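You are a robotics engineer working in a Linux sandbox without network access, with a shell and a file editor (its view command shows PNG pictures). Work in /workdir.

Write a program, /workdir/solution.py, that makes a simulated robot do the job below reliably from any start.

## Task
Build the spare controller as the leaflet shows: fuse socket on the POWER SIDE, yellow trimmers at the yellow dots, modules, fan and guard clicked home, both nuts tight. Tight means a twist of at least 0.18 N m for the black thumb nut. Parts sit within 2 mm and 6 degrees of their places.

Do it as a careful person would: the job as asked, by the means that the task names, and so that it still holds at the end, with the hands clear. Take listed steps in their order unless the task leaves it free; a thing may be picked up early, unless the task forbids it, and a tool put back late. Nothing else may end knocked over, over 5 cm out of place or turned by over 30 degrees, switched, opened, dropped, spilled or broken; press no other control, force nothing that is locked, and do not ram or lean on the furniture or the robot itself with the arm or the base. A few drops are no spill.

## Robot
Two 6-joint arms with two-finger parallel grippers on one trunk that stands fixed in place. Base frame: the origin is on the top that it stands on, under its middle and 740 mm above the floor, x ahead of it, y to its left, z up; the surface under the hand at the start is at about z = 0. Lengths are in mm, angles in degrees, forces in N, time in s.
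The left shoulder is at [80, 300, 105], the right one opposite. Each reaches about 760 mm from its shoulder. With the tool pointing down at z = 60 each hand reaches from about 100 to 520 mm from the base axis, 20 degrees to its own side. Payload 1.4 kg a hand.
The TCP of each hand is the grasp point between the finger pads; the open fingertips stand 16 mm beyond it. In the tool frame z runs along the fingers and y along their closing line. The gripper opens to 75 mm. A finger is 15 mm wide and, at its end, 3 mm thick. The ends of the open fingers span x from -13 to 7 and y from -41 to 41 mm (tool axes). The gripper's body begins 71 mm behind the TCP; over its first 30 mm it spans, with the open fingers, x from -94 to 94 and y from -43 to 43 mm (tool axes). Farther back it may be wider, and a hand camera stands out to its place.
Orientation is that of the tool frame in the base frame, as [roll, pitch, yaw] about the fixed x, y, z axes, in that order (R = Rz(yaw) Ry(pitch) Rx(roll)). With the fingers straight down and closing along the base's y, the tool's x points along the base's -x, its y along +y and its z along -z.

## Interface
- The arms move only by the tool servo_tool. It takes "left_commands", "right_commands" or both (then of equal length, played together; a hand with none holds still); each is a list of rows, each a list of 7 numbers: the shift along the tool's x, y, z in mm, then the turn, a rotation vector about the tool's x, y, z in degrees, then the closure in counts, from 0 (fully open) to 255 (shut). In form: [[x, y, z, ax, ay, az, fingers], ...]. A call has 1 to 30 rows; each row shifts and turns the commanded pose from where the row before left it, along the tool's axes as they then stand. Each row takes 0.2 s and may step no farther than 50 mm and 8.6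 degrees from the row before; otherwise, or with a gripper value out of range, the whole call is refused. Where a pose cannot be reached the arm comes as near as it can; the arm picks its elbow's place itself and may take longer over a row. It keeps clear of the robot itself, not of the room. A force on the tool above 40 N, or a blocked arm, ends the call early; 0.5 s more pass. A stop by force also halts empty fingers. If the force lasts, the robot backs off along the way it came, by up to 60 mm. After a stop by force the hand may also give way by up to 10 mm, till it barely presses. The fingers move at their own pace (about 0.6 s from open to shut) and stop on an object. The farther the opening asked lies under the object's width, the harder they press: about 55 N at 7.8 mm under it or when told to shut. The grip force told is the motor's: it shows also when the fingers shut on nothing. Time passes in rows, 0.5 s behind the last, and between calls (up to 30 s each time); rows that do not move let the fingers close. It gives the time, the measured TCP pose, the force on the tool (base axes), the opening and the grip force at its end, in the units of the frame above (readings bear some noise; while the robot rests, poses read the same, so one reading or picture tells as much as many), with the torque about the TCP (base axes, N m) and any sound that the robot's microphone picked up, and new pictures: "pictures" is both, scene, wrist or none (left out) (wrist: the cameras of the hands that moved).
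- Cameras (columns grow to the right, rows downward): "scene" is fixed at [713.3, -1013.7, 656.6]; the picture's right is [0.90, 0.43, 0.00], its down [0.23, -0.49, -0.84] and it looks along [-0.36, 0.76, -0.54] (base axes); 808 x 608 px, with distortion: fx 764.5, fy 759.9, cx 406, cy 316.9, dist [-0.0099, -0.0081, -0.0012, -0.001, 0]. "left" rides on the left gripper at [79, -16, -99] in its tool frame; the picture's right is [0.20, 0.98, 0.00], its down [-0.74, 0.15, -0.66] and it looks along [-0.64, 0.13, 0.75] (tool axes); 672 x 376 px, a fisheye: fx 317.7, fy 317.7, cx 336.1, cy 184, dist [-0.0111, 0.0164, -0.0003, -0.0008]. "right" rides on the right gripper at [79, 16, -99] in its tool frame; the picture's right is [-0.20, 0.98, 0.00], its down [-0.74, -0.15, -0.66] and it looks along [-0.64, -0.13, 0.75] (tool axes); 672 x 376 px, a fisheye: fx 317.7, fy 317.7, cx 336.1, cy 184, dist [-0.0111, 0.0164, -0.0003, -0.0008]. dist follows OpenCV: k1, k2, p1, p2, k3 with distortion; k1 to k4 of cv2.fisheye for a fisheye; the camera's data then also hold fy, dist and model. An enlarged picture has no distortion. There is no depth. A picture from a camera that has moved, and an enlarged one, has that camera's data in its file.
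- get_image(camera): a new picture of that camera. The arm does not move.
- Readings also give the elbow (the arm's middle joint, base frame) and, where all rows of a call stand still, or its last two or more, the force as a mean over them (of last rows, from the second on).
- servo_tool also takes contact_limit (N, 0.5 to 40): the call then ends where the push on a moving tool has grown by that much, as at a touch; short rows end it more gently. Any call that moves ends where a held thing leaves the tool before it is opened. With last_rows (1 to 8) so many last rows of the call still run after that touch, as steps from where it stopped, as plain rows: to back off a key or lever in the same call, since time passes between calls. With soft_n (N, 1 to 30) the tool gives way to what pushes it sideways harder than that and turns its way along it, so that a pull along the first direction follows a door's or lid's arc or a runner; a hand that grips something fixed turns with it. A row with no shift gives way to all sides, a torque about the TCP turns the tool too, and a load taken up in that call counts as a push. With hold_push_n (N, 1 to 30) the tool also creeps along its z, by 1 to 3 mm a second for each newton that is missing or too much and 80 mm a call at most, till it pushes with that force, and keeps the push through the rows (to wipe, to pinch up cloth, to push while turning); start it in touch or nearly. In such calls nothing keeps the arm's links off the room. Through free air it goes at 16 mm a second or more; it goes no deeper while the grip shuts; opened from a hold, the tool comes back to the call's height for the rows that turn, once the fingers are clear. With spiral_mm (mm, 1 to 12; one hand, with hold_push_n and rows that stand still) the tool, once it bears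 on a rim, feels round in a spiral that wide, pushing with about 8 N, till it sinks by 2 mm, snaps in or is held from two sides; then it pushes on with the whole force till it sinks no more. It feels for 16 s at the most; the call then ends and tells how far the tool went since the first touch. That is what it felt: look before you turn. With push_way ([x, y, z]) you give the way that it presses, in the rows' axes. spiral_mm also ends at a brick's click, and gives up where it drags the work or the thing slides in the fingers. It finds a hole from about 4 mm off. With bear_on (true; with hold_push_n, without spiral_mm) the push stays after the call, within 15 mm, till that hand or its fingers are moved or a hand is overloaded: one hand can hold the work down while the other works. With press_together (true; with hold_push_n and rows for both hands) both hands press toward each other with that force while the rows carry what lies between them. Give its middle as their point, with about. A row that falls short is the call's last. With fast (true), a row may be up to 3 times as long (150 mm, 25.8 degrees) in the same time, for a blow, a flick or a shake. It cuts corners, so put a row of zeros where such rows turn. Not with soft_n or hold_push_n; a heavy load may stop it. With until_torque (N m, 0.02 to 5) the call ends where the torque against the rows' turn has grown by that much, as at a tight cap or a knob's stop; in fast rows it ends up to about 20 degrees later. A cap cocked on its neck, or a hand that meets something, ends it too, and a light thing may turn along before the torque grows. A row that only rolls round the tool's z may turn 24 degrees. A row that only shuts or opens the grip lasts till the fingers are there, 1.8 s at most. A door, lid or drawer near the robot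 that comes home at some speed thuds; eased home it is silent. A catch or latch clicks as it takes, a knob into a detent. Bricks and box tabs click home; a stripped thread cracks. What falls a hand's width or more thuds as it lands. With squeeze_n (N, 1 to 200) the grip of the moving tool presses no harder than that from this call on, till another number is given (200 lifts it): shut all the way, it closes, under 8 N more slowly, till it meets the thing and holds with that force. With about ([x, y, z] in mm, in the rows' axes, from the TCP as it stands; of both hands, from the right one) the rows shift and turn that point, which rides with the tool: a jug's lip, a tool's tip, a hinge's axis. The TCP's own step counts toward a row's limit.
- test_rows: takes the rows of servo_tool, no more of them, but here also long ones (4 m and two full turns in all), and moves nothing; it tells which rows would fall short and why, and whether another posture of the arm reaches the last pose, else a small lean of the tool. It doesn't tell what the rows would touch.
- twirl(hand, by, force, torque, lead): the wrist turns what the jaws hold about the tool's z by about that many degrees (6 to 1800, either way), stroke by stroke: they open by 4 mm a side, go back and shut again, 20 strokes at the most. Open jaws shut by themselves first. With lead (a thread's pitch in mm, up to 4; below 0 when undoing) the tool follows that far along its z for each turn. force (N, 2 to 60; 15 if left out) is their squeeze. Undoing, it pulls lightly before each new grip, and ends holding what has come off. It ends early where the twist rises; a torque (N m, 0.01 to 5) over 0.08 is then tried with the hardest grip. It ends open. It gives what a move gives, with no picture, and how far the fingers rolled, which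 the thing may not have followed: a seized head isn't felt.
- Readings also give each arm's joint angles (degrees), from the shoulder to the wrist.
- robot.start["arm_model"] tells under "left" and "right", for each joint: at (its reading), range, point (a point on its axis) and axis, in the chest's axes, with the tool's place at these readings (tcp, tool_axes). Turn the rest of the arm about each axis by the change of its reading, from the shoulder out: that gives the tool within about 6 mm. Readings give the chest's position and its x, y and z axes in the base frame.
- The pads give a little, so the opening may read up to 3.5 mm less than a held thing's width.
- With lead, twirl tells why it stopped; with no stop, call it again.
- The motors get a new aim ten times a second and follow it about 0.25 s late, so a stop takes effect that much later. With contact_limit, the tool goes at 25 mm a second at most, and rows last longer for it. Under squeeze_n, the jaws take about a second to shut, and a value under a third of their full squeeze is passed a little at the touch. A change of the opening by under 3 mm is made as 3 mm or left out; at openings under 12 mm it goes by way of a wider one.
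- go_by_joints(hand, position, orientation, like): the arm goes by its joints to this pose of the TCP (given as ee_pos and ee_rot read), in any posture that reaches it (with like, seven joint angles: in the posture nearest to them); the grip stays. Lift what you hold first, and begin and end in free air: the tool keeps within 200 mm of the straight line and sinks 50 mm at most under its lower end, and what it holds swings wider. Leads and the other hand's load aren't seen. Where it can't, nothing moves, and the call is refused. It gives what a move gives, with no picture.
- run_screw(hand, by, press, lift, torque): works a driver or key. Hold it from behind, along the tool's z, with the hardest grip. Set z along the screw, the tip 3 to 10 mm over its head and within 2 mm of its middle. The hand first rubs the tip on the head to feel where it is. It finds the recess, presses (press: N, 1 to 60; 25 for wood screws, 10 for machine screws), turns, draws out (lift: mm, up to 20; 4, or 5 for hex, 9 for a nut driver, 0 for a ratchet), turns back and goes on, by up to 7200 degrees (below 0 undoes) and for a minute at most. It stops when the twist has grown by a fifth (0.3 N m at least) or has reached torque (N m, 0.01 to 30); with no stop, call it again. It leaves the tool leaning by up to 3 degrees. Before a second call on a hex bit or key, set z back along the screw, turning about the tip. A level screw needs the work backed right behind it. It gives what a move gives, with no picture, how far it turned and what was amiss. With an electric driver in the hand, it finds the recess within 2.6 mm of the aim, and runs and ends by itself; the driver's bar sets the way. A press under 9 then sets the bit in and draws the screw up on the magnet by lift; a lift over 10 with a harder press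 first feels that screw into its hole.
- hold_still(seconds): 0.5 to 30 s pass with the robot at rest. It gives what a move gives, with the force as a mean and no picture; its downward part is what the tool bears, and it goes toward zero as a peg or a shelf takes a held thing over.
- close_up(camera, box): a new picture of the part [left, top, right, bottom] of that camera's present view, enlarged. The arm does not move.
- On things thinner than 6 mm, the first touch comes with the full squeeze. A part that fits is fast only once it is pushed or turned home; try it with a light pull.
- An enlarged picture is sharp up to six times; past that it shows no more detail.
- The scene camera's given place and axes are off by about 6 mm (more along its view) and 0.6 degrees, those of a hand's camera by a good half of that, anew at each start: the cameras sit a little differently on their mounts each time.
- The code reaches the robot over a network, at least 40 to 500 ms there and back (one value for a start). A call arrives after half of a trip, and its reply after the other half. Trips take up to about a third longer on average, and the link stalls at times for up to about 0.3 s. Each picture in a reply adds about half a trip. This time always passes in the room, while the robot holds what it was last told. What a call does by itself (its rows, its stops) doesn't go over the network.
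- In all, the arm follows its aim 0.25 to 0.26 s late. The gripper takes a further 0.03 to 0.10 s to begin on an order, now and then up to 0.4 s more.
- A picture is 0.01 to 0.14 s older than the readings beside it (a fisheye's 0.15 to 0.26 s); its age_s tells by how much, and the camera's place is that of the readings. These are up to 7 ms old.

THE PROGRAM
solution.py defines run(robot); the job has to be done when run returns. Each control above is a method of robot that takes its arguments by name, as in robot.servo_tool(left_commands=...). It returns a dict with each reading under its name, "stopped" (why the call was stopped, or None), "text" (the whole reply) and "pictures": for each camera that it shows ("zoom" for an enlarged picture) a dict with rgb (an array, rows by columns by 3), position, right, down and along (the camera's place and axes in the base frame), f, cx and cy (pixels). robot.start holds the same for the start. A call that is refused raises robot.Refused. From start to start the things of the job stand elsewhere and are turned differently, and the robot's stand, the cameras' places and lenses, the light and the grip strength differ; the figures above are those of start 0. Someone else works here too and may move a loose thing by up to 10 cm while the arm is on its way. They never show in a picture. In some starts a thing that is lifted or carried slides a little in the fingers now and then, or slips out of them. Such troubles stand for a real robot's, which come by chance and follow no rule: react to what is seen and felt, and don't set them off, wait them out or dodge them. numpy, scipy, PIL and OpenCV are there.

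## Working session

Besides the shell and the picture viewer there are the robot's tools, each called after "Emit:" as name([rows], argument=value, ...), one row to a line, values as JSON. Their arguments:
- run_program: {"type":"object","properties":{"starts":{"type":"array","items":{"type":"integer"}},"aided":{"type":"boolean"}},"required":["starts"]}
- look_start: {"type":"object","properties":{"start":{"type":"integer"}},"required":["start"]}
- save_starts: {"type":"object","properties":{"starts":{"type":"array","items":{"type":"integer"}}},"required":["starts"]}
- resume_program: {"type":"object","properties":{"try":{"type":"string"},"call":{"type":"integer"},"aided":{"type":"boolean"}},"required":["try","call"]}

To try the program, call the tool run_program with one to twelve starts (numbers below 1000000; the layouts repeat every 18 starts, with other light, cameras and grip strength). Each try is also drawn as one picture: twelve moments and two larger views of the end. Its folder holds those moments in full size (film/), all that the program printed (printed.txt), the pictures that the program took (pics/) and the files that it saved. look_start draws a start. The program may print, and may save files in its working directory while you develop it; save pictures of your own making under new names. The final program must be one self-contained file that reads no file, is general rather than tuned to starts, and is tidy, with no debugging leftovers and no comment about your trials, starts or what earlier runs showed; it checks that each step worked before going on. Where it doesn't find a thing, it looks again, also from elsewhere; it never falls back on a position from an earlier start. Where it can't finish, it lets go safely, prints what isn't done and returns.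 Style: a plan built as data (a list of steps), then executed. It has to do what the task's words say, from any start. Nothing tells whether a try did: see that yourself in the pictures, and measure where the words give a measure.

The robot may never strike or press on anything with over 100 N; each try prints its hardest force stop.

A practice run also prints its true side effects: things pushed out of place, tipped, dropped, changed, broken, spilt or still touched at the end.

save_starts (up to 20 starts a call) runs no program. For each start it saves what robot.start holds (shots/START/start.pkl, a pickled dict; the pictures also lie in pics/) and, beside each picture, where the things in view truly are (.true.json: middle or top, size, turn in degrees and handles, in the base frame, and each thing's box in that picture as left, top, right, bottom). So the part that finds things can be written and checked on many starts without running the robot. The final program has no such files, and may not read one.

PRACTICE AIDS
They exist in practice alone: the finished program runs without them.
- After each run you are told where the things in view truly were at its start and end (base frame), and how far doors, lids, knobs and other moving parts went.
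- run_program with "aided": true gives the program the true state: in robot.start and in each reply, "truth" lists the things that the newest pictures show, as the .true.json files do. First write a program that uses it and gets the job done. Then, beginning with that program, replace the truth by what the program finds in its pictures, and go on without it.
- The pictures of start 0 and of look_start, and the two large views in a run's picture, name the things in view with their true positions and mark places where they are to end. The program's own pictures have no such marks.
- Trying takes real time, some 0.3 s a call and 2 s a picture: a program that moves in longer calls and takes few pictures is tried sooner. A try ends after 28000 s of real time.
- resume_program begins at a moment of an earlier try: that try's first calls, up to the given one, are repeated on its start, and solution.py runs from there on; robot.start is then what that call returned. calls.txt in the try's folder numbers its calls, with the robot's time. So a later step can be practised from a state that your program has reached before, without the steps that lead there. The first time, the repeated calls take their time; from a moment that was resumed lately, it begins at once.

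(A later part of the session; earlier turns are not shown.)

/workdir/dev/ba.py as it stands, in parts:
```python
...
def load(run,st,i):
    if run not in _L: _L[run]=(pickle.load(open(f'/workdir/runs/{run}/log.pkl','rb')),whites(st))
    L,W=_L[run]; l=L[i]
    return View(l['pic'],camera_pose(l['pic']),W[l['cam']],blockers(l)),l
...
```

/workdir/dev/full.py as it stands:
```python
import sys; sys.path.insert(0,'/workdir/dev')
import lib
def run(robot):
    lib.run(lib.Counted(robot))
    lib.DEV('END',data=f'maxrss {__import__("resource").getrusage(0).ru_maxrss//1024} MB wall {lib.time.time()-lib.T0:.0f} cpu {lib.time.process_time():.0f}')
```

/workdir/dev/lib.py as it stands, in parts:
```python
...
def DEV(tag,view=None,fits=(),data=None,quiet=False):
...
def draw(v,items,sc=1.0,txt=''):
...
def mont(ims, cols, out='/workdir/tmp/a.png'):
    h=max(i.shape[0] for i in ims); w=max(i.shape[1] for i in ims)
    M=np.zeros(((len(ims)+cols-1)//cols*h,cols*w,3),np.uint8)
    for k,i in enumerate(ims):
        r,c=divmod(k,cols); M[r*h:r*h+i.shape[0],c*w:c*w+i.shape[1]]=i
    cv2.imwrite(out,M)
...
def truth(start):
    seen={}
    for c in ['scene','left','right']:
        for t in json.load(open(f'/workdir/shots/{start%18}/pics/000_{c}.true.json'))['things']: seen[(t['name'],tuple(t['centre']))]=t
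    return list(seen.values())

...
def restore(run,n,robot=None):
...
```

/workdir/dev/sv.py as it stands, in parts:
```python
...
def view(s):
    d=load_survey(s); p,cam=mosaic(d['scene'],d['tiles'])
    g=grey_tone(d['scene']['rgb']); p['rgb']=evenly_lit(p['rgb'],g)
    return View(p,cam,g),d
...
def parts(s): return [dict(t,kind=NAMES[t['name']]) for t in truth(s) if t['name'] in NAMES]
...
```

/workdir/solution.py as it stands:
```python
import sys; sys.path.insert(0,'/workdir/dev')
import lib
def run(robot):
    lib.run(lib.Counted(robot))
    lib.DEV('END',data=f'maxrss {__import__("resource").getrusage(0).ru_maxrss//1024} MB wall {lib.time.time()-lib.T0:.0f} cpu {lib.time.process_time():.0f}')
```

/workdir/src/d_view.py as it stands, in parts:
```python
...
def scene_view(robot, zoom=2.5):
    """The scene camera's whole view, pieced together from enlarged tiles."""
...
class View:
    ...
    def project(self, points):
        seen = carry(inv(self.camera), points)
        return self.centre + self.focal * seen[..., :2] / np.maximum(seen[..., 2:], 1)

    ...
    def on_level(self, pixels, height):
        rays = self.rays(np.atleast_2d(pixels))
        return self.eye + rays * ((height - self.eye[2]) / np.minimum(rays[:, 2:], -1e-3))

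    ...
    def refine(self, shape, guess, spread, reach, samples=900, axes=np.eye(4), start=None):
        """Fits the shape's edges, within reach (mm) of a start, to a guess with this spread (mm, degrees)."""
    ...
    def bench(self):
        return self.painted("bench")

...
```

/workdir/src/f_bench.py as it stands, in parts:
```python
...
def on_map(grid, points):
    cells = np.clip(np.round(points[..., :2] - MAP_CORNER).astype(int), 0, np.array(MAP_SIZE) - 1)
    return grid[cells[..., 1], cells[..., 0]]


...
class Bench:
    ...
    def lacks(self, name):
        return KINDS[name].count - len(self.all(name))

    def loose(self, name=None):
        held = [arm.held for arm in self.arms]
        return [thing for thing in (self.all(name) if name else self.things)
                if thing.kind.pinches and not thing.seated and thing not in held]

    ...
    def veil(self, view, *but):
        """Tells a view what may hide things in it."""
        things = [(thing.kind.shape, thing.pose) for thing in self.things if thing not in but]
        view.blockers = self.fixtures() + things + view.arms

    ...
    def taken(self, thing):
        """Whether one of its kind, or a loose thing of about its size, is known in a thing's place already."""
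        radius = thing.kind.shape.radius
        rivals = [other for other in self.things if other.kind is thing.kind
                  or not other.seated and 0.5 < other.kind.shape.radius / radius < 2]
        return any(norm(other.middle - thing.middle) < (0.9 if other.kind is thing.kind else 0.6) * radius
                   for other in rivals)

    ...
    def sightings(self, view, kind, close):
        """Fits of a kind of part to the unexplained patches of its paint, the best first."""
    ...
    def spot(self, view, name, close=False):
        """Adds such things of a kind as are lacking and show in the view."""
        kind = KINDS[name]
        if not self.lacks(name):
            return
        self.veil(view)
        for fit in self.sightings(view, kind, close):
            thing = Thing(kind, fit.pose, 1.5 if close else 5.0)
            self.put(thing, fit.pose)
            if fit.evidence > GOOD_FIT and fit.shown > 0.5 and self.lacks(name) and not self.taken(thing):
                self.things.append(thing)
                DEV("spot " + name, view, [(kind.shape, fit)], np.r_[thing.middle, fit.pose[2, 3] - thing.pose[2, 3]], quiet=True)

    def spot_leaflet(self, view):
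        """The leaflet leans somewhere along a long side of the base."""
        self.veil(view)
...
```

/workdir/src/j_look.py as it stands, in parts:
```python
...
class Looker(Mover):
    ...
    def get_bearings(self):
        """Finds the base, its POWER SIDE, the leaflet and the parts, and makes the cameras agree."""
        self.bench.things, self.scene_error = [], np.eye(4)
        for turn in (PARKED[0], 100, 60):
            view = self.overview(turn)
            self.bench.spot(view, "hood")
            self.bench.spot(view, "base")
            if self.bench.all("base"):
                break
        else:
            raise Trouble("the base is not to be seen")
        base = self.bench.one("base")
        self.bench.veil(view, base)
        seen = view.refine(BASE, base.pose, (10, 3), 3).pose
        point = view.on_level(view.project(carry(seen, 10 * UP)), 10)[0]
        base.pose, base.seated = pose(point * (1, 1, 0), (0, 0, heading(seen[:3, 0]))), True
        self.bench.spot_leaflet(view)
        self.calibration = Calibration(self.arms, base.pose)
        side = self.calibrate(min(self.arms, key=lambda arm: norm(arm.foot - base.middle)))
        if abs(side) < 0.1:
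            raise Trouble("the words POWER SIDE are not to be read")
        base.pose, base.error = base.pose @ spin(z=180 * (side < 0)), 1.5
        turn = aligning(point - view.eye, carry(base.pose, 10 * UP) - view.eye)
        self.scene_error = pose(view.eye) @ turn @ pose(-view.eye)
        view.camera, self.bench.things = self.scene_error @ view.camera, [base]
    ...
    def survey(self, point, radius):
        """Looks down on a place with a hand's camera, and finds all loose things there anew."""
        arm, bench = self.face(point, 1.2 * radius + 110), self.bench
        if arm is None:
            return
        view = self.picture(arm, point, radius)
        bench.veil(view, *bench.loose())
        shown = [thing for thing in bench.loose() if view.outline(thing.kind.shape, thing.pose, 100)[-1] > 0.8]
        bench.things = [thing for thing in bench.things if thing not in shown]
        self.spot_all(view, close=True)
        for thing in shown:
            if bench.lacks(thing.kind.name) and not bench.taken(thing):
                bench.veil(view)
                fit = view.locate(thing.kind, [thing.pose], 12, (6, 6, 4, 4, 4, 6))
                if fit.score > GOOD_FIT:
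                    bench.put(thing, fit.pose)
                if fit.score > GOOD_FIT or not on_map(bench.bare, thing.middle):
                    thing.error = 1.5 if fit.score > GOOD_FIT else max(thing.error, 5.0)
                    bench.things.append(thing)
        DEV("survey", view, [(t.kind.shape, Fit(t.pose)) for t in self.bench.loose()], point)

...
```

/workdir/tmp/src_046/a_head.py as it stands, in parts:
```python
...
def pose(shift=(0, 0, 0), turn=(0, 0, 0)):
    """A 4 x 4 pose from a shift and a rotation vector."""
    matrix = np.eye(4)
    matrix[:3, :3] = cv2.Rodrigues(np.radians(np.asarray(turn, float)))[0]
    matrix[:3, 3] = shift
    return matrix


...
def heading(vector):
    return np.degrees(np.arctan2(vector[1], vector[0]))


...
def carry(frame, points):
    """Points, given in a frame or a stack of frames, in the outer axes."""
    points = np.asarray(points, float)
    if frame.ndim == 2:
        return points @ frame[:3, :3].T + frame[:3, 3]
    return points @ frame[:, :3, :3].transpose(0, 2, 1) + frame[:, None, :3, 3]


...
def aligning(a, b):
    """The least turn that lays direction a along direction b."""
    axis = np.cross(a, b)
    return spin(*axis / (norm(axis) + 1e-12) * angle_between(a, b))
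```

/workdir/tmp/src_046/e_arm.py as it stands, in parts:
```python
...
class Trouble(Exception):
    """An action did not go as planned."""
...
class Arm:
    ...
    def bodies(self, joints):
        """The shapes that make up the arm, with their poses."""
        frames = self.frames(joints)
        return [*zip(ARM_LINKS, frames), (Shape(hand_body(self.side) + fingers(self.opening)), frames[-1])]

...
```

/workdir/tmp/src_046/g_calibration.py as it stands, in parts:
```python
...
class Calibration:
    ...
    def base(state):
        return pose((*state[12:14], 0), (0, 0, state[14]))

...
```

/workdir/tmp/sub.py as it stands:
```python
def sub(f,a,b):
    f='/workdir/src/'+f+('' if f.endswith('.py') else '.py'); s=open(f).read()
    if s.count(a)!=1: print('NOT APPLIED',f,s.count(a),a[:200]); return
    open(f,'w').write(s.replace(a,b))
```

```bash
cd /workdir; cat src/m_job.py src/l_fit.py
```

```text
# ---------------------------------------------------------------- the job

ATTEMPTS = 10


class Job(Fitter):
    """Works through the plan, and starts a step afresh when something goes wrong in it."""

    def __init__(self, robot):
        super().__init__(robot)
        self.troubles = 0       # how often the present step has gone wrong
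        self.drags = 0          # how many drags there have been since the last pick
        self.journey = None     # the route and the pick of the part that was taken last
        self.offered = None     # the arm and the part, from when that is let go on its seat until it is fast

    def choose(self, route):
        """The first move of a route. A drag may serve better than a makeshift grip, but not time after time."""
        move = route.pick(whim=0.4 * self.troubles)
        if move is None or move.makeshift:
            drag = route.drag()
            DEV("choose", data=np.r_[move.cost if move else -1, drag.cost if drag else -1, self.drags])
            if move is None or drag and drag.cost + 0.5 * self.drags < move.cost:
                move = drag
        move = move or route.pick(whim=1, anyhow=True) or route.drag(anyhow=True)
        self.drags = self.drags + 1 if isinstance(move, Drag) else 0
        return move

    def take(self, thing, goal, direct):
        """Does the first stage of a thing's way to the goal; gives the arm if that then holds it."""
        for _ in range(3):
            route = Route(self.bench, thing, goal, self.random, direct)
            move = self.choose(route)
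            if move is None:
                raise Trouble(f"the {thing.kind.name} cannot be taken hold of")
            if isinstance(move, Drag):
                DEV("drag " + thing.kind.name + " " + move.arm.name, data=np.r_[move.shift, tilt_of(thing.pose @ move.approach), thing.middle])
                return self.drag(thing, move)
            DEV("route " + thing.kind.name + " " + move.room.arm.name, data=np.r_[LAST[0], move.gap, move.grip.width, tilt_of(thing.pose @ move.approach), thing.middle])
            self.journey = route, move
            if self.pick(thing, move):
                return move.room.arm
        raise Trouble(f"the {thing.kind.name} does not lie where it seems to")

    def put_aside(self, arm):
        route, pick = self.journey
        frame = route.stopover(pick)
        self.set_down(arm, moved(arm.tool, -(arm.tool @ arm.hold)[2, 3] * UP) @ arm.hold if frame is None else frame)

    def fetch(self, step):
        """Gets a part for this step into a hand, held so that it can be fitted; gives arm and seat."""
        goal, point = self.goal(step), self.seat(step)[:3, 3]
        for _ in range(9):
            thing = self.find(step.part, point)
            arm = self.take(thing, goal, direct=True)
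            if arm:
                pick = self.journey[1]
                costs = goal.costs(pick.room, [replace(pick.grip, pose=inv(arm.hold))], give=1.5)[:, 0]
                if costs.min() < np.inf:
                    return arm, goal.poses[costs.argmin()]
                self.put_aside(arm)
            point = thing.middle
        raise Trouble(f"the {step.part} cannot be brought into a fit hold")

    def clear_way(self, step):
        """Takes out whatever else lies in or on the work."""
        base = self.bench.one("base")
        for _ in range(12):
            strays = [each for each in self.bench.loose() if base.spans(each.middle) and each.kind.name != step.part]
            if not strays:
                return
            thing = self.find(strays[0].kind.name, strays[0].middle)
            later = next(each for each in PLAN if each.part == thing.kind.name)
            seat = base.pose @ pose((*later.seat[:2], 30))
            goal = Goal([seat @ turn for turn in thing.kind.turns], later.headroom, later.tilt)
            if base.spans(thing.middle) and (arm := self.take(thing, goal, direct=False)):
                self.put_aside(arm)
        raise Trouble("the work cannot be cleared")

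    def fit(self, step):
        if self.offered is None:
            self.clear_way(step)
            arm, seat = self.fetch(step)
            checkpoint(self, step.title + " held")
            self.offer(arm, step, seat)
            self.offered = arm, arm.held
            self.let_go(arm)
            checkpoint(self, step.title + " offered")
        arm, thing = self.offered
        getattr(self, step.fasten)(arm, step, thing)
        thing.pose, thing.seated, thing.error = nearest(thing.kind, self.seat(step), thing.pose), True, 1.0
        self.offered = None
        checkpoint(self, step.title + " done")

    def recover(self):
        """Empties the hands and takes them clear."""
        for arm in self.arms:
            thing = arm.held
            if arm.tool[2, 3] > 250 and not thing:
                continue
            arm.command = None
            arm.send([np.zeros(6)])
            if thing and arm.opening > 2:
                self.lift(arm, 25)
                self.put_aside(arm)
                continue
            if thing:
                thing.pose, arm.held = arm.tool @ arm.hold, None
                thing.pose, thing.error = moved(thing.pose, -thing.foot * UP), 20.0
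            arm.open_to(max(arm.opening + 2 * GAP, 13))
            self.lift(arm, HOVER)

    def persist(self, title, action, *arguments):
        """Tries an action until it works; False if it never does."""
        for self.troubles in range(ATTEMPTS):
            try:
                if self.troubles:
                    self.recover()
                action(*arguments)
                return True
            except Exception as trouble:
                print(f"{title}: {trouble}")
                DEV("TROUBLE " + title, data=trouble_text(trouble))
                if isinstance(trouble, Misfit):
                    self.offered = None
        return False

    def withdraw(self):
        with suppress(Exception):
            self.recover()
        for arm in self.arms:
            if arm.held:
                self.touch_down(arm, moved(arm.tool, -(arm.tool @ arm.hold)[2, 3] * UP))
                self.let_go(arm)
            self.park(arm)

    def work(self, plan):
        """Does the steps in their order; gives those that are not done."""
        if not self.persist("getting bearings", self.get_bearings):
            return plan
        checkpoint(self, "bearings")
        for number, step in enumerate(plan):
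            if not self.persist(step.title, self.fit, step):
                return plan[number:]
        return []


def run(robot):
    job = Job(robot)
    left = job.work(PLAN)
    with suppress(Exception):
        job.withdraw()
    print("Not done: " + ", ".join(step.title for step in left) if left else "The controller is built.")


# ---------------------------------------------------------------- fitting

STUD_SHOULDER = 51.6        # from this height down, the studs fill the holes of board and hood
NUT_TORQUE, THREAD_PITCH, WINDING_STEP, NUT_OPENING = 0.42, 0.85, 7.5, 38
NUT_GRIP = pose(5 * UP) @ spin(x=180) @ pose(-FINGER_TIP)


@dataclass
class Step:
    """One part to be fitted."""
    title: str
    part: str
    host: str               # what it goes on
    seat: tuple             # its place in the host's frame
    fasten: str             # how it goes home: it rests, clicks or screws
    mouth: float            # how far above its place it first meets what guides it
    headroom: float         # how far above its place it clears everything
    tilt: float = 6         # how far the hand may lean
    pecks: int = 1          # how often it is tried round its aim before the hand feels for the mouth
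    watched: bool = False   # whether it hides its host from the hand's camera


def module(title, part, socket):
    return Step(title, part, "board", (*socket, BOARD_TOP), "click", SOCKET_TOP - BOARD_TOP, 30)


PLAN = [
    Step("board", "board", "base", (0, 0, POST_TOP), "rest", STUD_SHOULDER - POST_TOP, 70, tilt=25),
    *[module(f"driver {number}", "driver", socket) for number, socket in enumerate(DRIVER_SOCKETS, 1)],
    module("radio", "radio", RADIO_SOCKET),
    module("terminal block", "terminal block", TERMINAL_SOCKET),
    module("fuse", "fuse", FUSE_SOCKET),
    Step("hood", "hood", "base", (0, 0, RIM), "rest", STUD_SHOULDER - RIM - HOOD_TOP + 3, 62, tilt=25, watched=True),
    Step("fan", "fan", "hood", (0, 0, HOOD_TOP), "click", 9.7, 22, tilt=10),
    Step("guard", "guard", "hood", (0, 0, HOOD_TOP + 14.5), "click", 6, 22, tilt=10),
    *[Step(f"nut {number}", "nut", "hood", (x, 0, HOOD_TOP), "screw", STUD_TOP - RIM - HOOD_TOP, 30, tilt=1, pecks=7)
      for number, x in enumerate(both(STUD_X), 1)],
]


class Misfit(Trouble):
    """A part lies on its seat in a way that only taking it off again can mend."""


class Fitter(Handler):
    """Puts a held part on its seat, and fastens it."""

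    def seat(self, step):
        return self.bench.one(step.host).pose @ pose(step.seat)

    def goal(self, step):
        return Goal([self.seat(step) @ turn for turn in KINDS[step.part].turns], step.headroom, step.tilt)

    def over(self, arm, seat, height):
        """The joints that hold the part at a height over its seat."""
        return arm.solve(seat @ pose(height * UP) @ inv(arm.hold))

    def height(self, arm, seat):
        return (inv(seat) @ arm.tool @ arm.hold)[2, 3]

    def lower(self, arm, seat, start, end):
        heights = np.linspace(start, end, 1 + int(np.ceil(abs(start - end) / 4)))
        self.go(arm, [self.over(arm, seat, height) for height in heights], stride=6)

    def look_again(self, arm, step, seat):
        """Measures the hold, and gives the seat as it is seen from where the hand is."""
        host = self.bench.one(step.host)
        self.sense_hold(arm)
        if tilt_of(seat @ inv(arm.hold)) > step.tilt + 12:
            raise Trouble(f"the {step.part} has turned in the fingers")
        if step.watched:
            seen = upright(arm.tool @ arm.hold @ inv(self.watch(arm.held, host)))
            seen[2, 3] = host.pose[2, 3]
        else:
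            seen = self.sight(arm, host, 6, (2, 0.7))
        seat = nearest(KINDS[step.part], seen @ pose(step.seat), seat)
        DEV("line up", data=offset(np.eye(4), inv(seat) @ arm.tool @ arm.hold))
        return seat

    def entered(self, arm, step, seat):
        return self.robot.clicked or self.height(arm, seat) < step.mouth - min(3, step.mouth / 2)

    def feel(self, arm, step, seat):
        """Feels round for the mouth for as long as the part sinks; tells whether it is in."""
        before = np.inf
        while not self.entered(arm, step, seat) and self.height(arm, seat) < before - 5:
            before = self.height(arm, seat)
            arm.bear_down(8, spiral_mm=4)
            DEV("spiral", data=np.r_[offset(np.eye(4), inv(seat) @ arm.tool @ arm.hold), arm.read("ft_force")])
        return self.entered(arm, step, seat)

    def enter(self, arm, step, seat):
        """Takes the part into its mouth, and gives its seat."""
        self.travel(arm, self.over(arm, seat, step.headroom))
        for height in (step.mouth + 22, step.mouth + 4):
            if height < step.headroom - 8:
                seat = self.look_again(arm, step, seat)
                self.lower(arm, seat, self.height(arm, seat), height)
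        catch = step.mouth
        for radius in (0.9, 1.5, 1.0, 2.0):
            seat = self.look_again(arm, step, seat)
            catch = max(catch, self.height(arm, seat) - 8)
            for peck in range(step.pecks):
                aim = seat @ pose(carry(spin(z=137.5 * peck), (radius * min(peck, 1), 0, 0)))
                self.lower(arm, aim, catch + 4, catch + 2.5)
                arm.settle(self.over(arm, aim, catch + 2.5), 0.7)
                DEV("before", data=offset(np.eye(4), inv(seat) @ arm.tool @ arm.hold))
                self.lower(arm, aim, catch, step.mouth - 6.5)
                DEV("enter", data=np.r_[offset(np.eye(4), inv(seat) @ arm.tool @ arm.hold), arm.read("ft_force")])
                if self.entered(arm, step, seat):
                    return seat
                catch = max(self.height(arm, seat) + 1, step.mouth)
            if self.feel(arm, step, seat):
                return seat
            self.lower(arm, seat, catch + 7, catch + 4)
        raise Trouble(f"the {step.part} does not go in")

    def offer(self, arm, step, seat):
        """Takes the held part down onto its seat, as far as it goes."""
        self.robot.clicked = False
        seat = self.enter(arm, step, seat)
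        if step.fasten == "click":
            for force in (18, 24):
                if not self.robot.clicked:
                    arm.bear_down(force)
                    DEV("pushed", data=np.r_[offset(np.eye(4), inv(seat) @ arm.tool @ arm.hold), force, arm.read("ft_force")])
        else:
            height = self.height(arm, seat)
            self.lower(arm, seat, height, min(height, 5))
            self.touch_down(arm, seat @ inv(arm.hold))

    def misfit(self, arm, step, thing):
        """How far a part is seen to be from its place, less what an error along the line of sight explains."""
        seen = thing.pose = self.sight(arm, thing, 6, (2, 2, 3, 2, 2, 3))
        seat = nearest(thing.kind, self.sight(arm, self.bench.one(step.host), 6, (2, 0.7)) @ pose(step.seat), seen)
        miss, ray = offset(np.eye(4), inv(seat) @ seen), carry(inv(seat) @ arm.tool, arm.mount[:3, 3])
        ray /= norm(ray)
        return miss - np.r_[ray, 0, 0, 0] * (miss[:2] @ ray[:2]) / (ray[:2] @ ray[:2] + 0.3)

    def check(self, arm, step, thing, rise):
        """Makes sure, if need be from several sides, that a part is over its place and no higher than this."""
        for look in range(3):
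            if look or step.watched:
                arm = self.face(thing.middle, 150 + thing.kind.shape.radius, slant=50 if step.watched else 30) or arm
            with suppress(Trouble):
                miss = self.misfit(arm, step, thing)
                DEV("CHECK " + step.title, data=miss)
                if norm(miss[:2]) < 3 and -3.5 < miss[2] < rise and norm(miss[3:5]) < 6:
                    return
        raise Misfit(f"the {step.part} does not sit in its place")

    def rest(self, arm, step, thing):
        self.check(arm, step, thing, 2.5)

    def click(self, arm, step, thing):
        """Presses on the part with the shut fingers, unless it has been heard to click already."""
        if self.robot.clicked:
            return
        self.check(arm, step, thing, step.mouth + 1)
        top = carry(thing.pose, thing.kind.shape.corners[:, 2].max() * UP)
        tools = fingertip_on(top, any_attitudes(self.random, 2000, 15))
        costs = Room(arm, self.bench.heights(arm, thing)).costs(tools, 0) + 0.02 * tilt_of(tools)
        costs += norm(np.nan_to_num(arm.solve(tools)) - arm.joints, axis=1) / 200
        joints = self.reach_for(arm, thing, inv(thing.pose) @ tools[costs.argmin()], 40)
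        if joints is None:
            raise Trouble(f"the {step.part} cannot be pressed")
        self.touch(arm, arm.tool_at(joints))
        for force in (18, 24, 30):
            if not self.robot.clicked:
                arm.bear_down(force)
                DEV("poked", data=np.r_[offset(arm.tool_at(joints), arm.tool), force, arm.read("ft_force")])
        if not self.robot.clicked:
            arm.send([np.r_[-3 * UP @ arm.tool[:3, :3], 0, 0, 0]] * 8)
            DEV("rammed", data=np.r_[offset(arm.tool_at(joints), arm.tool), force, arm.read("ft_force")])
        arm.relax()
        self.lift(arm, HOVER)
        if not self.robot.clicked:
            raise Misfit(f"the {step.part} does not click home")

    def longest_stroke(self, arm, nut):
        """Grips in a nut's frame that turn it clockwise, from a pair of its flats on, as far as the arm can."""
        grips = turning(2, -np.arange(0, 600, WINDING_STEP)) @ NUT_GRIP
        tools = upright(nut.pose) @ grips
        joints = arm.solve(tools)
        able = np.isfinite(Room(arm, self.bench.heights(arm, nut)).costs(tools, NUT_OPENING)) & (arm.leeway(joints) > 7)
        return max((grips[first:first + np.argmin(np.r_[able[first:first + 31], False])]
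                    for first in range(0, 48, round(45 / WINDING_STEP))), key=len)

    def stroke(self, arm, nut):
        """Takes a new grip on a nut and turns it; tells whether it has come tight."""
        grips = self.longest_stroke(arm, nut)
        arm.open_to(NUT_OPENING)
        self.travel(arm, arm.above(upright(nut.pose) @ grips[0], 18))
        nut.pose = upright(self.sight(arm, nut, 6, (3, 3, 2, 1, 1, 8)))
        tools = nut.pose @ grips
        self.go(arm, arm.rise(arm.solve(tools[0]), 16)[::-1], stride=6)
        arm.settle(arm.solve(tools[0]), 1.0, 1)
        arm.open_to(0)
        if abs(arm.opening - 24.5) > 3:
            raise Trouble("the fingers missed the nut")
        path = [joints for joints in arm.solve(moved(tools[1:], -3 * UP)) if arm.leeway(joints) > 0]
        arm.follow(path, until_torque=0.6 * NUT_TORQUE)
        DEV("stroke", data=np.r_[len(path), arm.read("moment")[2] * 100, arm.read("ft_force"), arm.joints[5], arm.opening, nut.pose[:3, 3]])
        for joints in path:
            if joints[5] > arm.joints[5] + 3 and arm.read("moment")[2] < NUT_TORQUE:
                self.go(arm, [joints])
                DEV("notch", data=np.r_[arm.read("moment")[2] * 100, arm.read("ft_force"), arm.joints[5], arm.opening])
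        turned = arm.rolled(tools[0])
        nut.pose = nut.pose @ pose(-THREAD_PITCH * turned / 360 * UP, (0, 0, -turned))
        return arm.read("moment")[2] >= NUT_TORQUE

    def screw(self, arm, step, nut):
        """Winds a nut down until it is tight on its seat."""
        if not nut.seated:
            self.check(arm, step, nut, step.mouth - 2)
            nut.seated = True
        arm = max(self.arms, key=lambda each: len(self.longest_stroke(each, nut)) + 12 * (each is arm))
        if not arm.calibrated:
            self.calibrate(arm)
        if not any(self.stroke(arm, nut) for _ in range(30)):
            raise Trouble("the nut does not come tight")
        arm.relax()
        arm.open_to(NUT_OPENING)
        self.lift(arm, 25)
        try:
            self.check(arm, step, nut, 3.5)
        except Misfit as misfit:
            raise Trouble("the nut binds above its seat") from misfit
```

```bash
cd /workdir; ls runs/050_start118/pics | head -40; cat runs/050_start118/calls.txt | head -18 | cut -c1-150; cat tmp/s.sh
```

```text
000_left.json
000_left.png
000_right.json
000_right.png
000_scene.json
000_scene.png
007_scene.json
007_scene.png
008_zoom.json
008_zoom.png
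009_zoom.json
009_zoom.png
010_zoom.json
010_zoom.png
011_zoom.json
011_zoom.png
012_zoom.json
012_zoom.png
013_zoom.json
013_zoom.png
014_zoom.json
014_zoom.png
015_zoom.json
015_zoom.png
016_zoom.json
016_zoom.png
023_zoom.json
023_zoom.png
024_zoom.json
024_zoom.png
028_zoom.json
028_zoom.png
032_zoom.json
032_zoom.png
035_zoom.json
035_zoom.png
039_zoom.json
039_zoom.png
043_zoom.json
043_zoom.png
1 0.8 s go_by_joints
2 7.3 s servo_tool
3 8.2 s go_by_joints
4 15.0 s servo_tool
5 15.2 s get_image
6 15.4 s close_up
7 15.8 s close_up
8 16.1 s close_up
9 16.4 s close_up
10 16.7 s close_up
11 17.0 s close_up
12 17.3 s close_up
13 17.6 s close_up
14 17.9 s close_up
15 27.6 s go_by_joints
16 32.3 s servo_tool
17 34.5 s servo_tool
18 35.3 s go_by_joints
#!/bin/bash
# summary of runs: s.sh 034
for d in /workdir/runs/$1*; do echo "== $(basename $d) layout $(( ${d##*start} % 18 ))"; grep -E 'TROUBLE|END|EXC|Error|drag' $d/log.txt | cut -c1-${2:-220}; grep -E 'CHECKPOINT .*(done|bearings)' $d/log.txt | awk '{printf "%s:%s%s ", $1,$3,($4=="done"||$3=="bearings")?"":$4}'; echo; done
```

```bash
cd /workdir; cat runs/050_start118/pics/008_zoom.json; echo; python - <<'E'
import sys; sys.path.insert(0,'dev')
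from lib import *
for t in truth(118): print({k:t[k] for k in t if k in('name','centre','yaw','tilt','size')})
E
ls -d runs/04[5-9]* runs/050* | tr '\n' ' '
```

```text
{"position": [-7.2, 1213.3, 334.5], "right": [-0.9506, -0.3105, 0.0], "down": [-0.0773, 0.2366, -0.9685], "along": [0.3007, -0.9207, -0.2489], "f": 2138.6, "cx": 1127.3, "cy": 884.0, "age_s": 0.089}
{'name': 'circuit board', 'centre': [306.0, 707.0, 15.0], 'size': [156.0, 96.0, 20.0], 'yaw': 91.0, 'tilt': 4}
{'name': 'blue hood', 'centre': [472.0, 662.0, 23.0], 'size': [166.0, 106.0, 45.0], 'yaw': -127.0, 'tilt': 0}
{'name': 'motor driver', 'centre': [218.0, 181.0, 8.0], 'size': [16.0, 22.0, 24.0], 'yaw': -75.0, 'tilt': 94}
{'name': 'motor driver', 'centre': [559.0, 39.0, 8.0], 'size': [16.0, 22.0, 24.0], 'yaw': 113.0, 'tilt': 94}
{'name': 'motor driver', 'centre': [277.0, 300.0, 12.0], 'size': [16.0, 22.0, 24.0], 'yaw': 39.0, 'tilt': 94}
{'name': 'motor driver', 'centre': [401.0, 134.0, 8.0], 'size': [16.0, 22.0, 24.0], 'yaw': 149.0, 'tilt': 94}
{'name': 'motor driver', 'centre': [195.0, 7.0, 8.0], 'size': [16.0, 22.0, 24.0], 'yaw': 140.0, 'tilt': 94}
{'name': 'red fuse', 'centre': [230.0, 242.0, 4.0], 'size': [19.0, 7.0, 21.0], 'yaw': -11.0, 'tilt': 90}
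{'name': 'terminal block', 'centre': [406.0, 281.0, 7.0], 'size': [22.0, 13.0, 22.0], 'yaw': 169.0, 'tilt': 90}
{'name': 'radio module', 'centre': [168.0, 101.0, 8.0], 'size': [25.0, 16.0, 20.0], 'yaw': 58.0, 'tilt': 90}
{'name': 'black fan', 'centre': [436.0, 207.0, 10.0], 'size': [50.0, 50.0, 20.0], 'yaw': 172.0, 'tilt': 0}
{'name': 'white fan guard', 'centre': [393.0, 34.0, 5.0], 'size': [56.0, 56.0, 10.0], 'yaw': 98.0, 'tilt': 0}
{'name': 'black thumb nut', 'centre': [416.0, 496.0, 8.0], 'size': [27.0, 27.0, 15.0], 'yaw': -156.0, 'tilt': 0}
{'name': 'black thumb nut', 'centre': [464.0, 320.0, 8.0], 'size': [27.0, 27.0, 15.0], 'yaw': 21.0, 'tilt': 0}
{'name': 'o-shaped letter', 'centre': [430.0, -235.0, 9.0], 'size': [32.0, 46.0, 18.0], 'yaw': -70.0, 'tilt': 0}
{'name': 'e-shaped letter', 'centre': [345.0, -235.0, 9.0], 'size': [32.0, 46.0, 18.0], 'yaw': -115.0, 'tilt': 0}
runs/045_start72 runs/045_start74 runs/045_start75 runs/045_start76 runs/045_start78 runs/045_start80 runs/045_start81 runs/045_start82 runs/045_start84 runs/045_start87 runs/046_start90 runs/046_start91 runs/046_start92 runs/046_start93 runs/046_start94 runs/046_start95 runs/046_start96 runs/046_start97 runs/046_start98 runs/046_start99 runs/047_start92 runs/048_start92 runs/049_start126 runs/049_start128 runs/050_start118 runs/050_start119 runs/050_start120 runs/050_start121 runs/050_start122 runs/050_start123 runs/050_start124 runs/050_start125 runs/050_start129 runs/050_start144 
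```

```bash
cd /workdir; ls runs/050_start119; ls runs/050_start119/c | head -3; cat runs/050_start119/printed.txt | tail -5; cat shots/10/pics/000_scene.true.json | head -c 1500
```

```text
c
calls.txt
film
film.png
log.txt
pics
printed.txt
replies.txt
solution.py
v
102.pkl
117.pkl
170.pkl
The controller is built.
{"time_s": 0.0, "things": [{"name": "circuit board", "centre": [306.0, 707.0, 15.0], "size": [156.0, 96.0, 20.0], "yaw": 91.0, "tilt": 4, "foot_top_z": [0.0, 31.0], "box": [212, 211, 303, 280]}, {"name": "blue hood", "centre": [472.0, 662.0, 23.0], "size": [166.0, 106.0, 45.0], "yaw": -127.0, "tilt": 0, "foot_top_z": [0.0, 45.0], "box": [286, 150, 362, 238]}, {"name": "motor driver", "centre": [218.0, 181.0, 8.0], "size": [16.0, 22.0, 24.0], "yaw": -75.0, "tilt": 94, "foot_top_z": [-1.0, 17.0], "box": [452, 410, 468, 425]}, {"name": "motor driver", "centre": [559.0, 39.0, 8.0], "size": [16.0, 22.0, 24.0], "yaw": 113.0, "tilt": 94, "foot_top_z": [-1.0, 17.0], "box": [609, 307, 623, 320]}, {"name": "motor driver", "centre": [277.0, 300.0, 12.0], "size": [16.0, 22.0, 24.0], "yaw": 39.0, "tilt": 94, "foot_top_z": [3.0, 21.0], "box": [416, 350, 428, 365]}, {"name": "motor driver", "centre": [401.0, 134.0, 8.0], "size": [16.0, 22.0, 24.0], "yaw": 149.0, "tilt": 94, "foot_top_z": [-1.0, 17.0], "box": [524, 345, 540, 358]}, {"name": "motor driver", "centre": [195.0, 7.0, 8.0], "size": [16.0, 22.0, 24.0], "yaw": 140.0, "tilt": 94, "foot_top_z": [-1.0, 17.0], "box": [529, 472, 547, 485]}, {"name": "red fuse", "centre": [230.0, 242.0, 4.0], "size": [19.0, 7.0, 21.0], "yaw": -11.0, "tilt": 90, "foot_top_z": [0.0, 7.0], "box": [427, 388, 442, 402]}, {"name": "terminal block", "centre": [406.0, 281.0, 7.0], "size": [22.0, 13.0, 22.0], "yaw": 169.0, "tilt": 90, "foot_top_z":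 [0.0, 13.0], "b
```

```bash
cd /workdir; cat > dev/sc.py <<'E'
from lib import *
import lib
def pic(path):
    d=json.load(open(path+'.json')); d['rgb']=cv2.imread(path+'.png')[...,::-1].copy(); return d
class Replay:
    def __init__(s,run):
        fs=sorted(f[:-4] for f in glob.glob(f'/workdir/runs/{run}/pics/*.png'))
        i=[k for k,f in enumerate(fs) if f.endswith('_scene') and not f.endswith('000_scene')][0]
        s.fs=fs[i:i+10]
    def get_image(s,camera): return {'pictures':{'scene':pic(s.fs.pop(0))}}
    def close_up(s,**k): return {'pictures':{'zoom':pic(s.fs.pop(0))}}
def scene_of(run):
    n=min(int(f[:-4]) for f in os.listdir(f'/workdir/runs/{run}/c'))
    job=restore(run,n); v=scene_view(Replay(run))
    for a in job.arms: v.arms+=a.bodies(np.r_[PARKED[0]*a.side,PARKED[1:]])
    return job,v
E
cat > tmp/t40.py <<'E'
import sys; sys.path.insert(0,'/workdir/dev')
from sc import *
job,v=scene_of('050_start118'); b=job.bench; real=b.one('base').pose; b.things=[]
b.spot(v,'hood'); b.spot(v,'base'); base=b.one('base'); b.veil(v,base)
f0=b.sightings(v,KINDS['base'],False) if 0 else None
fit=v.refine(BASE,base.pose,(10,3),3); print(fit.edges,fit.paints,fit.pose[:3,3],base.pose[:3,3],real[:3,3])
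b.things.remove(base); b.veil(v); f0=b.sightings(v,KINDS['base'],False)[0]; print(f0.edges,f0.paints,f0.pose[:3,3])
c=v.project(base.middle).astype(int)
ims=[draw(v,[(BASE,f.pose,(0,255,255))],2)[2*c[1]-220:2*c[1]+260,2*c[0]-330:2*c[0]+330] for f in (f0,fit)]
mont(ims,2)
E
python tmp/t40.py
```

```text
0.33473367499861856 0.7695419843361403 [296.83 336.61  -0.59] [296.11 338.88   0.35] [288.33 344.84   0.  ]
0.8801212305201456 0.9091637501110018 [296.11 338.88  -7.44]
```

View /workdir/tmp/a.png

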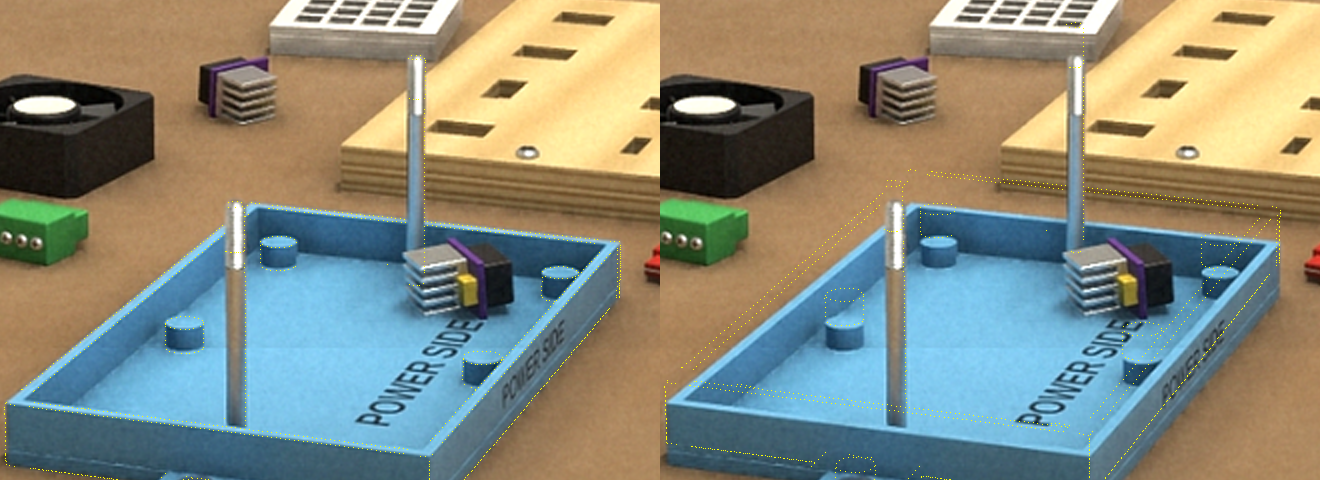

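```bash
cd /workdir; cp -r src tmp/src_050; cd tmp; python - <<'E'
from sub import sub
sub('f_bench','''        """Adds such things of a kind as are lacking and show in the view."""
        kind = KINDS[name]
        if not self.lacks(name):
            return
        self.veil(view)
''','''        """Adds such things of a kind as are lacking and show in the view; gives their poses as seen."""
        kind, seen = KINDS[name], []
        if not self.lacks(name):
            return seen
        self.veil(view)
''')
sub('f_bench','''                self.things.append(thing)
                DEV("spot " + name, view, [(kind.shape, fit)], np.r_[thing.middle, fit.pose[2, 3] - thing.pose[2, 3]], quiet=True)
''','''                self.things.append(thing)
                seen.append(fit.pose)
                DEV("spot " + name, view, [(kind.shape, fit)], np.r_[thing.middle, fit.pose[2, 3] - thing.pose[2, 3]], quiet=True)
        return seen
''')
sub('j_look','''            self.bench.spot(view, "base")
            if self.bench.all("base"):
                break
        else:
            raise Trouble("the base is not to be seen")
        base = self.bench.one("base")
        self.bench.veil(view, base)
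        seen = view.refine(BASE, base.pose, (10, 3), 3).pose
        point = view.on_level(view.project(carry(seen, 10 * UP)), 10)[0]
        base.pose, base.seated = pose(point * (1, 1, 0), (0, 0, heading(seen[:3, 0]))), True
''','''            if seen := self.bench.spot(view, "base"):
                break
        else:
            raise Trouble("the base is not to be seen")
        base, point = self.bench.one("base"), carry(seen[0], 10 * UP)
        base.pose, base.seated = pose(point * (1, 1, 0), (0, 0, heading(seen[0][:3, 0]))), True
''')
sub('j_look','''                if fit.score > GOOD_FIT or not on_map(bench.bare, thing.middle):
''','''                if (fit.score > GOOD_FIT or not on_map(bench.bare, thing.middle)) and not bench.taken(thing):
''')
E
cd ..; cat > tmp/t41.py <<'E'
import sys; sys.path.insert(0,'/workdir/dev')
from sc import *
from sv import parts
lib.DEV=lambda *a,**k:None
for run in sys.argv[1:]:
    try: job,v=scene_of(run)
    except Exception as e: print(run,'skip',e); continue
    s=int(run.split('start')[1]); b=job.bench; real=b.one('base').pose; b.things=[]
    b.spot(v,'hood'); seen=b.spot(v,'base')
    if not seen: print(run,'no base'); continue
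    base=b.one('base'); point=carry(seen[0],10*UP); b.veil(v,base)
    old=v.refine(BASE,base.pose,(10,3),3); oldp=v.on_level(v.project(carry(old.pose,10*UP)),10)[0]
    lev=v.on_level(v.project(point),10)[0]
    turn=aligning(point-v.eye,carry(real,10*UP)-v.eye); v.camera=pose(v.eye)@turn@pose(-v.eye)@v.camera
    base.pose=real; base.seated=True; b.things=[base]
    b.veil(v,base); f=v.refine(BASE,real,(3,.7),3)
    for n in ('hood','board','fuse','terminal block','driver','fan','nut'): b.spot(v,n)
    P=parts(s); d=np.array([min((x.middle-np.array(t['centre']) for t in P if t['kind']==x.kind.name),key=norm)[:2] for x in b.loose()])
    print(run,s%18,'size',(point-real[:3,3])[:2].round(),'level',(lev-real[:3,3])[:2].round(),'old',(oldp-real[:3,3])[:2].round(),f'{old.edges:.2f} now {f.edges:.2f}','n',len(d),'med',np.median(d,0).round(),'max',norm(d,axis=1).max().round(),flush=True)
E
R=$(ls runs | grep -E '^(045|046|050)'); (python tmp/t41.py $(echo "$R" | head -15) > tmp/o1.txt 2>&1 &) ; timeout 560 python tmp/t41.py $(echo "$R" | tail -15) > tmp/o2.txt 2>&1; sleep 10; cat tmp/o1.txt tmp/o2.txt
```

```text
045_start72 0 size [-3.  4.] level [-3.  4.] old [-3.  4.] 0.82 now 0.77 n 12 med [-7. -4.] max 198.0
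045_start74 2 size [3. 2.] level [3. 3.] old [3. 3.] 0.80 now 0.81 n 12 med [ 0. -1.] max 3.0
045_start75 3 size [-29.   3.] level [-33.   8.] old [-33.   7.] 0.74 now 0.67 n 9 med [25. -0.] max 365.0
045_start76 4 size [-3.  4.] level [-5.  8.] old [-5.  8.] 0.85 now 0.85 n 11 med [-2.  8.] max 215.0
045_start78 6 size [-1. -2.] level [-1. -1.] old [-1. -1.] 0.87 now 0.87 n 10 med [-1. -3.] max 701.0
045_start80 8 size [31. 12.] level [39.  8.] old [36. 10.] 0.62 now 0.75 n 7 med [-21.   2.] max 25.0
045_start81 9 size [9. 2.] level [8. 2.] old [8. 2.] 0.85 now 0.84 n 7 med [-15.  -2.] max 288.0
045_start82 10 size [7. 5.] level [5. 3.] old [9. 4.] 0.55 now 0.84 n 12 med [-9. -6.] max 15.0
045_start84 12 size [-29.   7.] level [-30.   8.] old [-30.   8.] 0.60 now 0.66 n 11 med [18. -3.] max 22.0
045_start87 15 size [-16.   5.] level [-17.   5.] old [-17.   5.] 0.95 now 0.94 n 11 med [13. -2.] max 218.0
046_start90 0 size [13.  3.] level [15.  4.] old [13.  2.] 0.56 now 0.93 n 12 med [-9. -5.] max 13.0
046_start91 1 size [ 9. 14.] level [ 7. 13.] old [ 9. 13.] 0.68 now 0.61 n 12 med [-4. -3.] max 7.0
046_start92 2 size [15. 17.] level [15. 18.] old [15. 18.] 0.83 now 0.81 n 11 med [-6. -1.] max 238.0
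046_start93 3 size [-28.  14.] level [-28.  14.] old [-28.  14.] 0.80 now 0.59 n 12 med [26.  0.] max 63.0
046_start94 4 size [-6.  0.] level [-11.   7.] old [-2. -4.] 0.25 now 0.87 n 11 med [-1.  8.] max 281.0
046_start95 5 size [3. 4.] level [7. 2.] old [7. 2.] 0.90 now 0.84 n 12 med [-0. -1.] max 4.0
046_start96 6 size [  6. -13.] level [  5. -13.] old [  5. -13.] 0.90 now 0.89 n 10 med [ 3. -2.] max 721.0
046_start97 7 size [ 2. 11.] level [ 2. 10.] old [ 2. 10.] 0.93 now 0.93 n 12 med [-3.  2.] max 5.0
046_start98 8 size [ 25. -12.] level [ 25. -12.] old [ 25. -12.] 0.93 now 0.91 n 11 med [-13.  -3.] max 188.0
046_start99 9 size [18. -4.] level [20. -9.] old [18. -7.] 0.63 now 0.86 n 11 med [-11.  -5.] max 13.0
050_start118 10 size [ 8. -6.] level [ 1. 14.] old [ 8. -6.] 0.33 now 0.85 n 9 med [-7. -6.] max 17.0
050_start119 11 size [ 1. 14.] level [ 2. 13.] old [ 2. 13.] 0.76 now 0.72 n 12 med [-7. -5.] max 13.0
050_start120 12 size [-28.  -4.] level [-30.  -4.] old [-30.  -4.] 0.85 now 0.81 n 11 med [19. -4.] max 238.0
050_start121 13 size [ -3. -17.] level [ -1. -16.] old [ -1. -16.] 0.84 now 0.84 n 12 med [ 1. -7.] max 9.0
050_start122 14 size [7. 1.] level [9. 3.] old [9. 3.] 0.96 now 0.93 n 10 med [15. -7.] max 19.0
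050_start123 15 size [-11.   2.] level [-12.   2.] old [-12.   2.] 0.97 now 0.95 n 12 med [13. -3.] max 14.0
050_start124 16 size [ 3. -3.] level [ 1. -3.] old [ 1. -3.] 0.79 now 0.77 n 12 med [1. 1.] max 4.0
050_start125 17 size [-11. -15.] level [-13. -15.] old [-13. -15.] 0.86 now 0.80 n 12 med [11. -5.] max 207.0
050_start129 3 size [-30.  -7.] level [-30.  -8.] old [-30.  -8.] 0.78 now 0.71 n 10 med [27. -1.] max 304.0
050_start144 0 size [-2.  4.] level [-9.  8.] old [-2.  6.] 0.38 now 0.93 n 7 med [-10.  -7.] max 15.0
```

```bash
cd /workdir; cp dev/full.py solution.py; python -c "
import sys; sys.path.insert(0,'dev'); import lib; print('ok')"; df -h /workdir | tail -1
```

```text
ok
/dev/vda        252G   19G   63G  23% /
```

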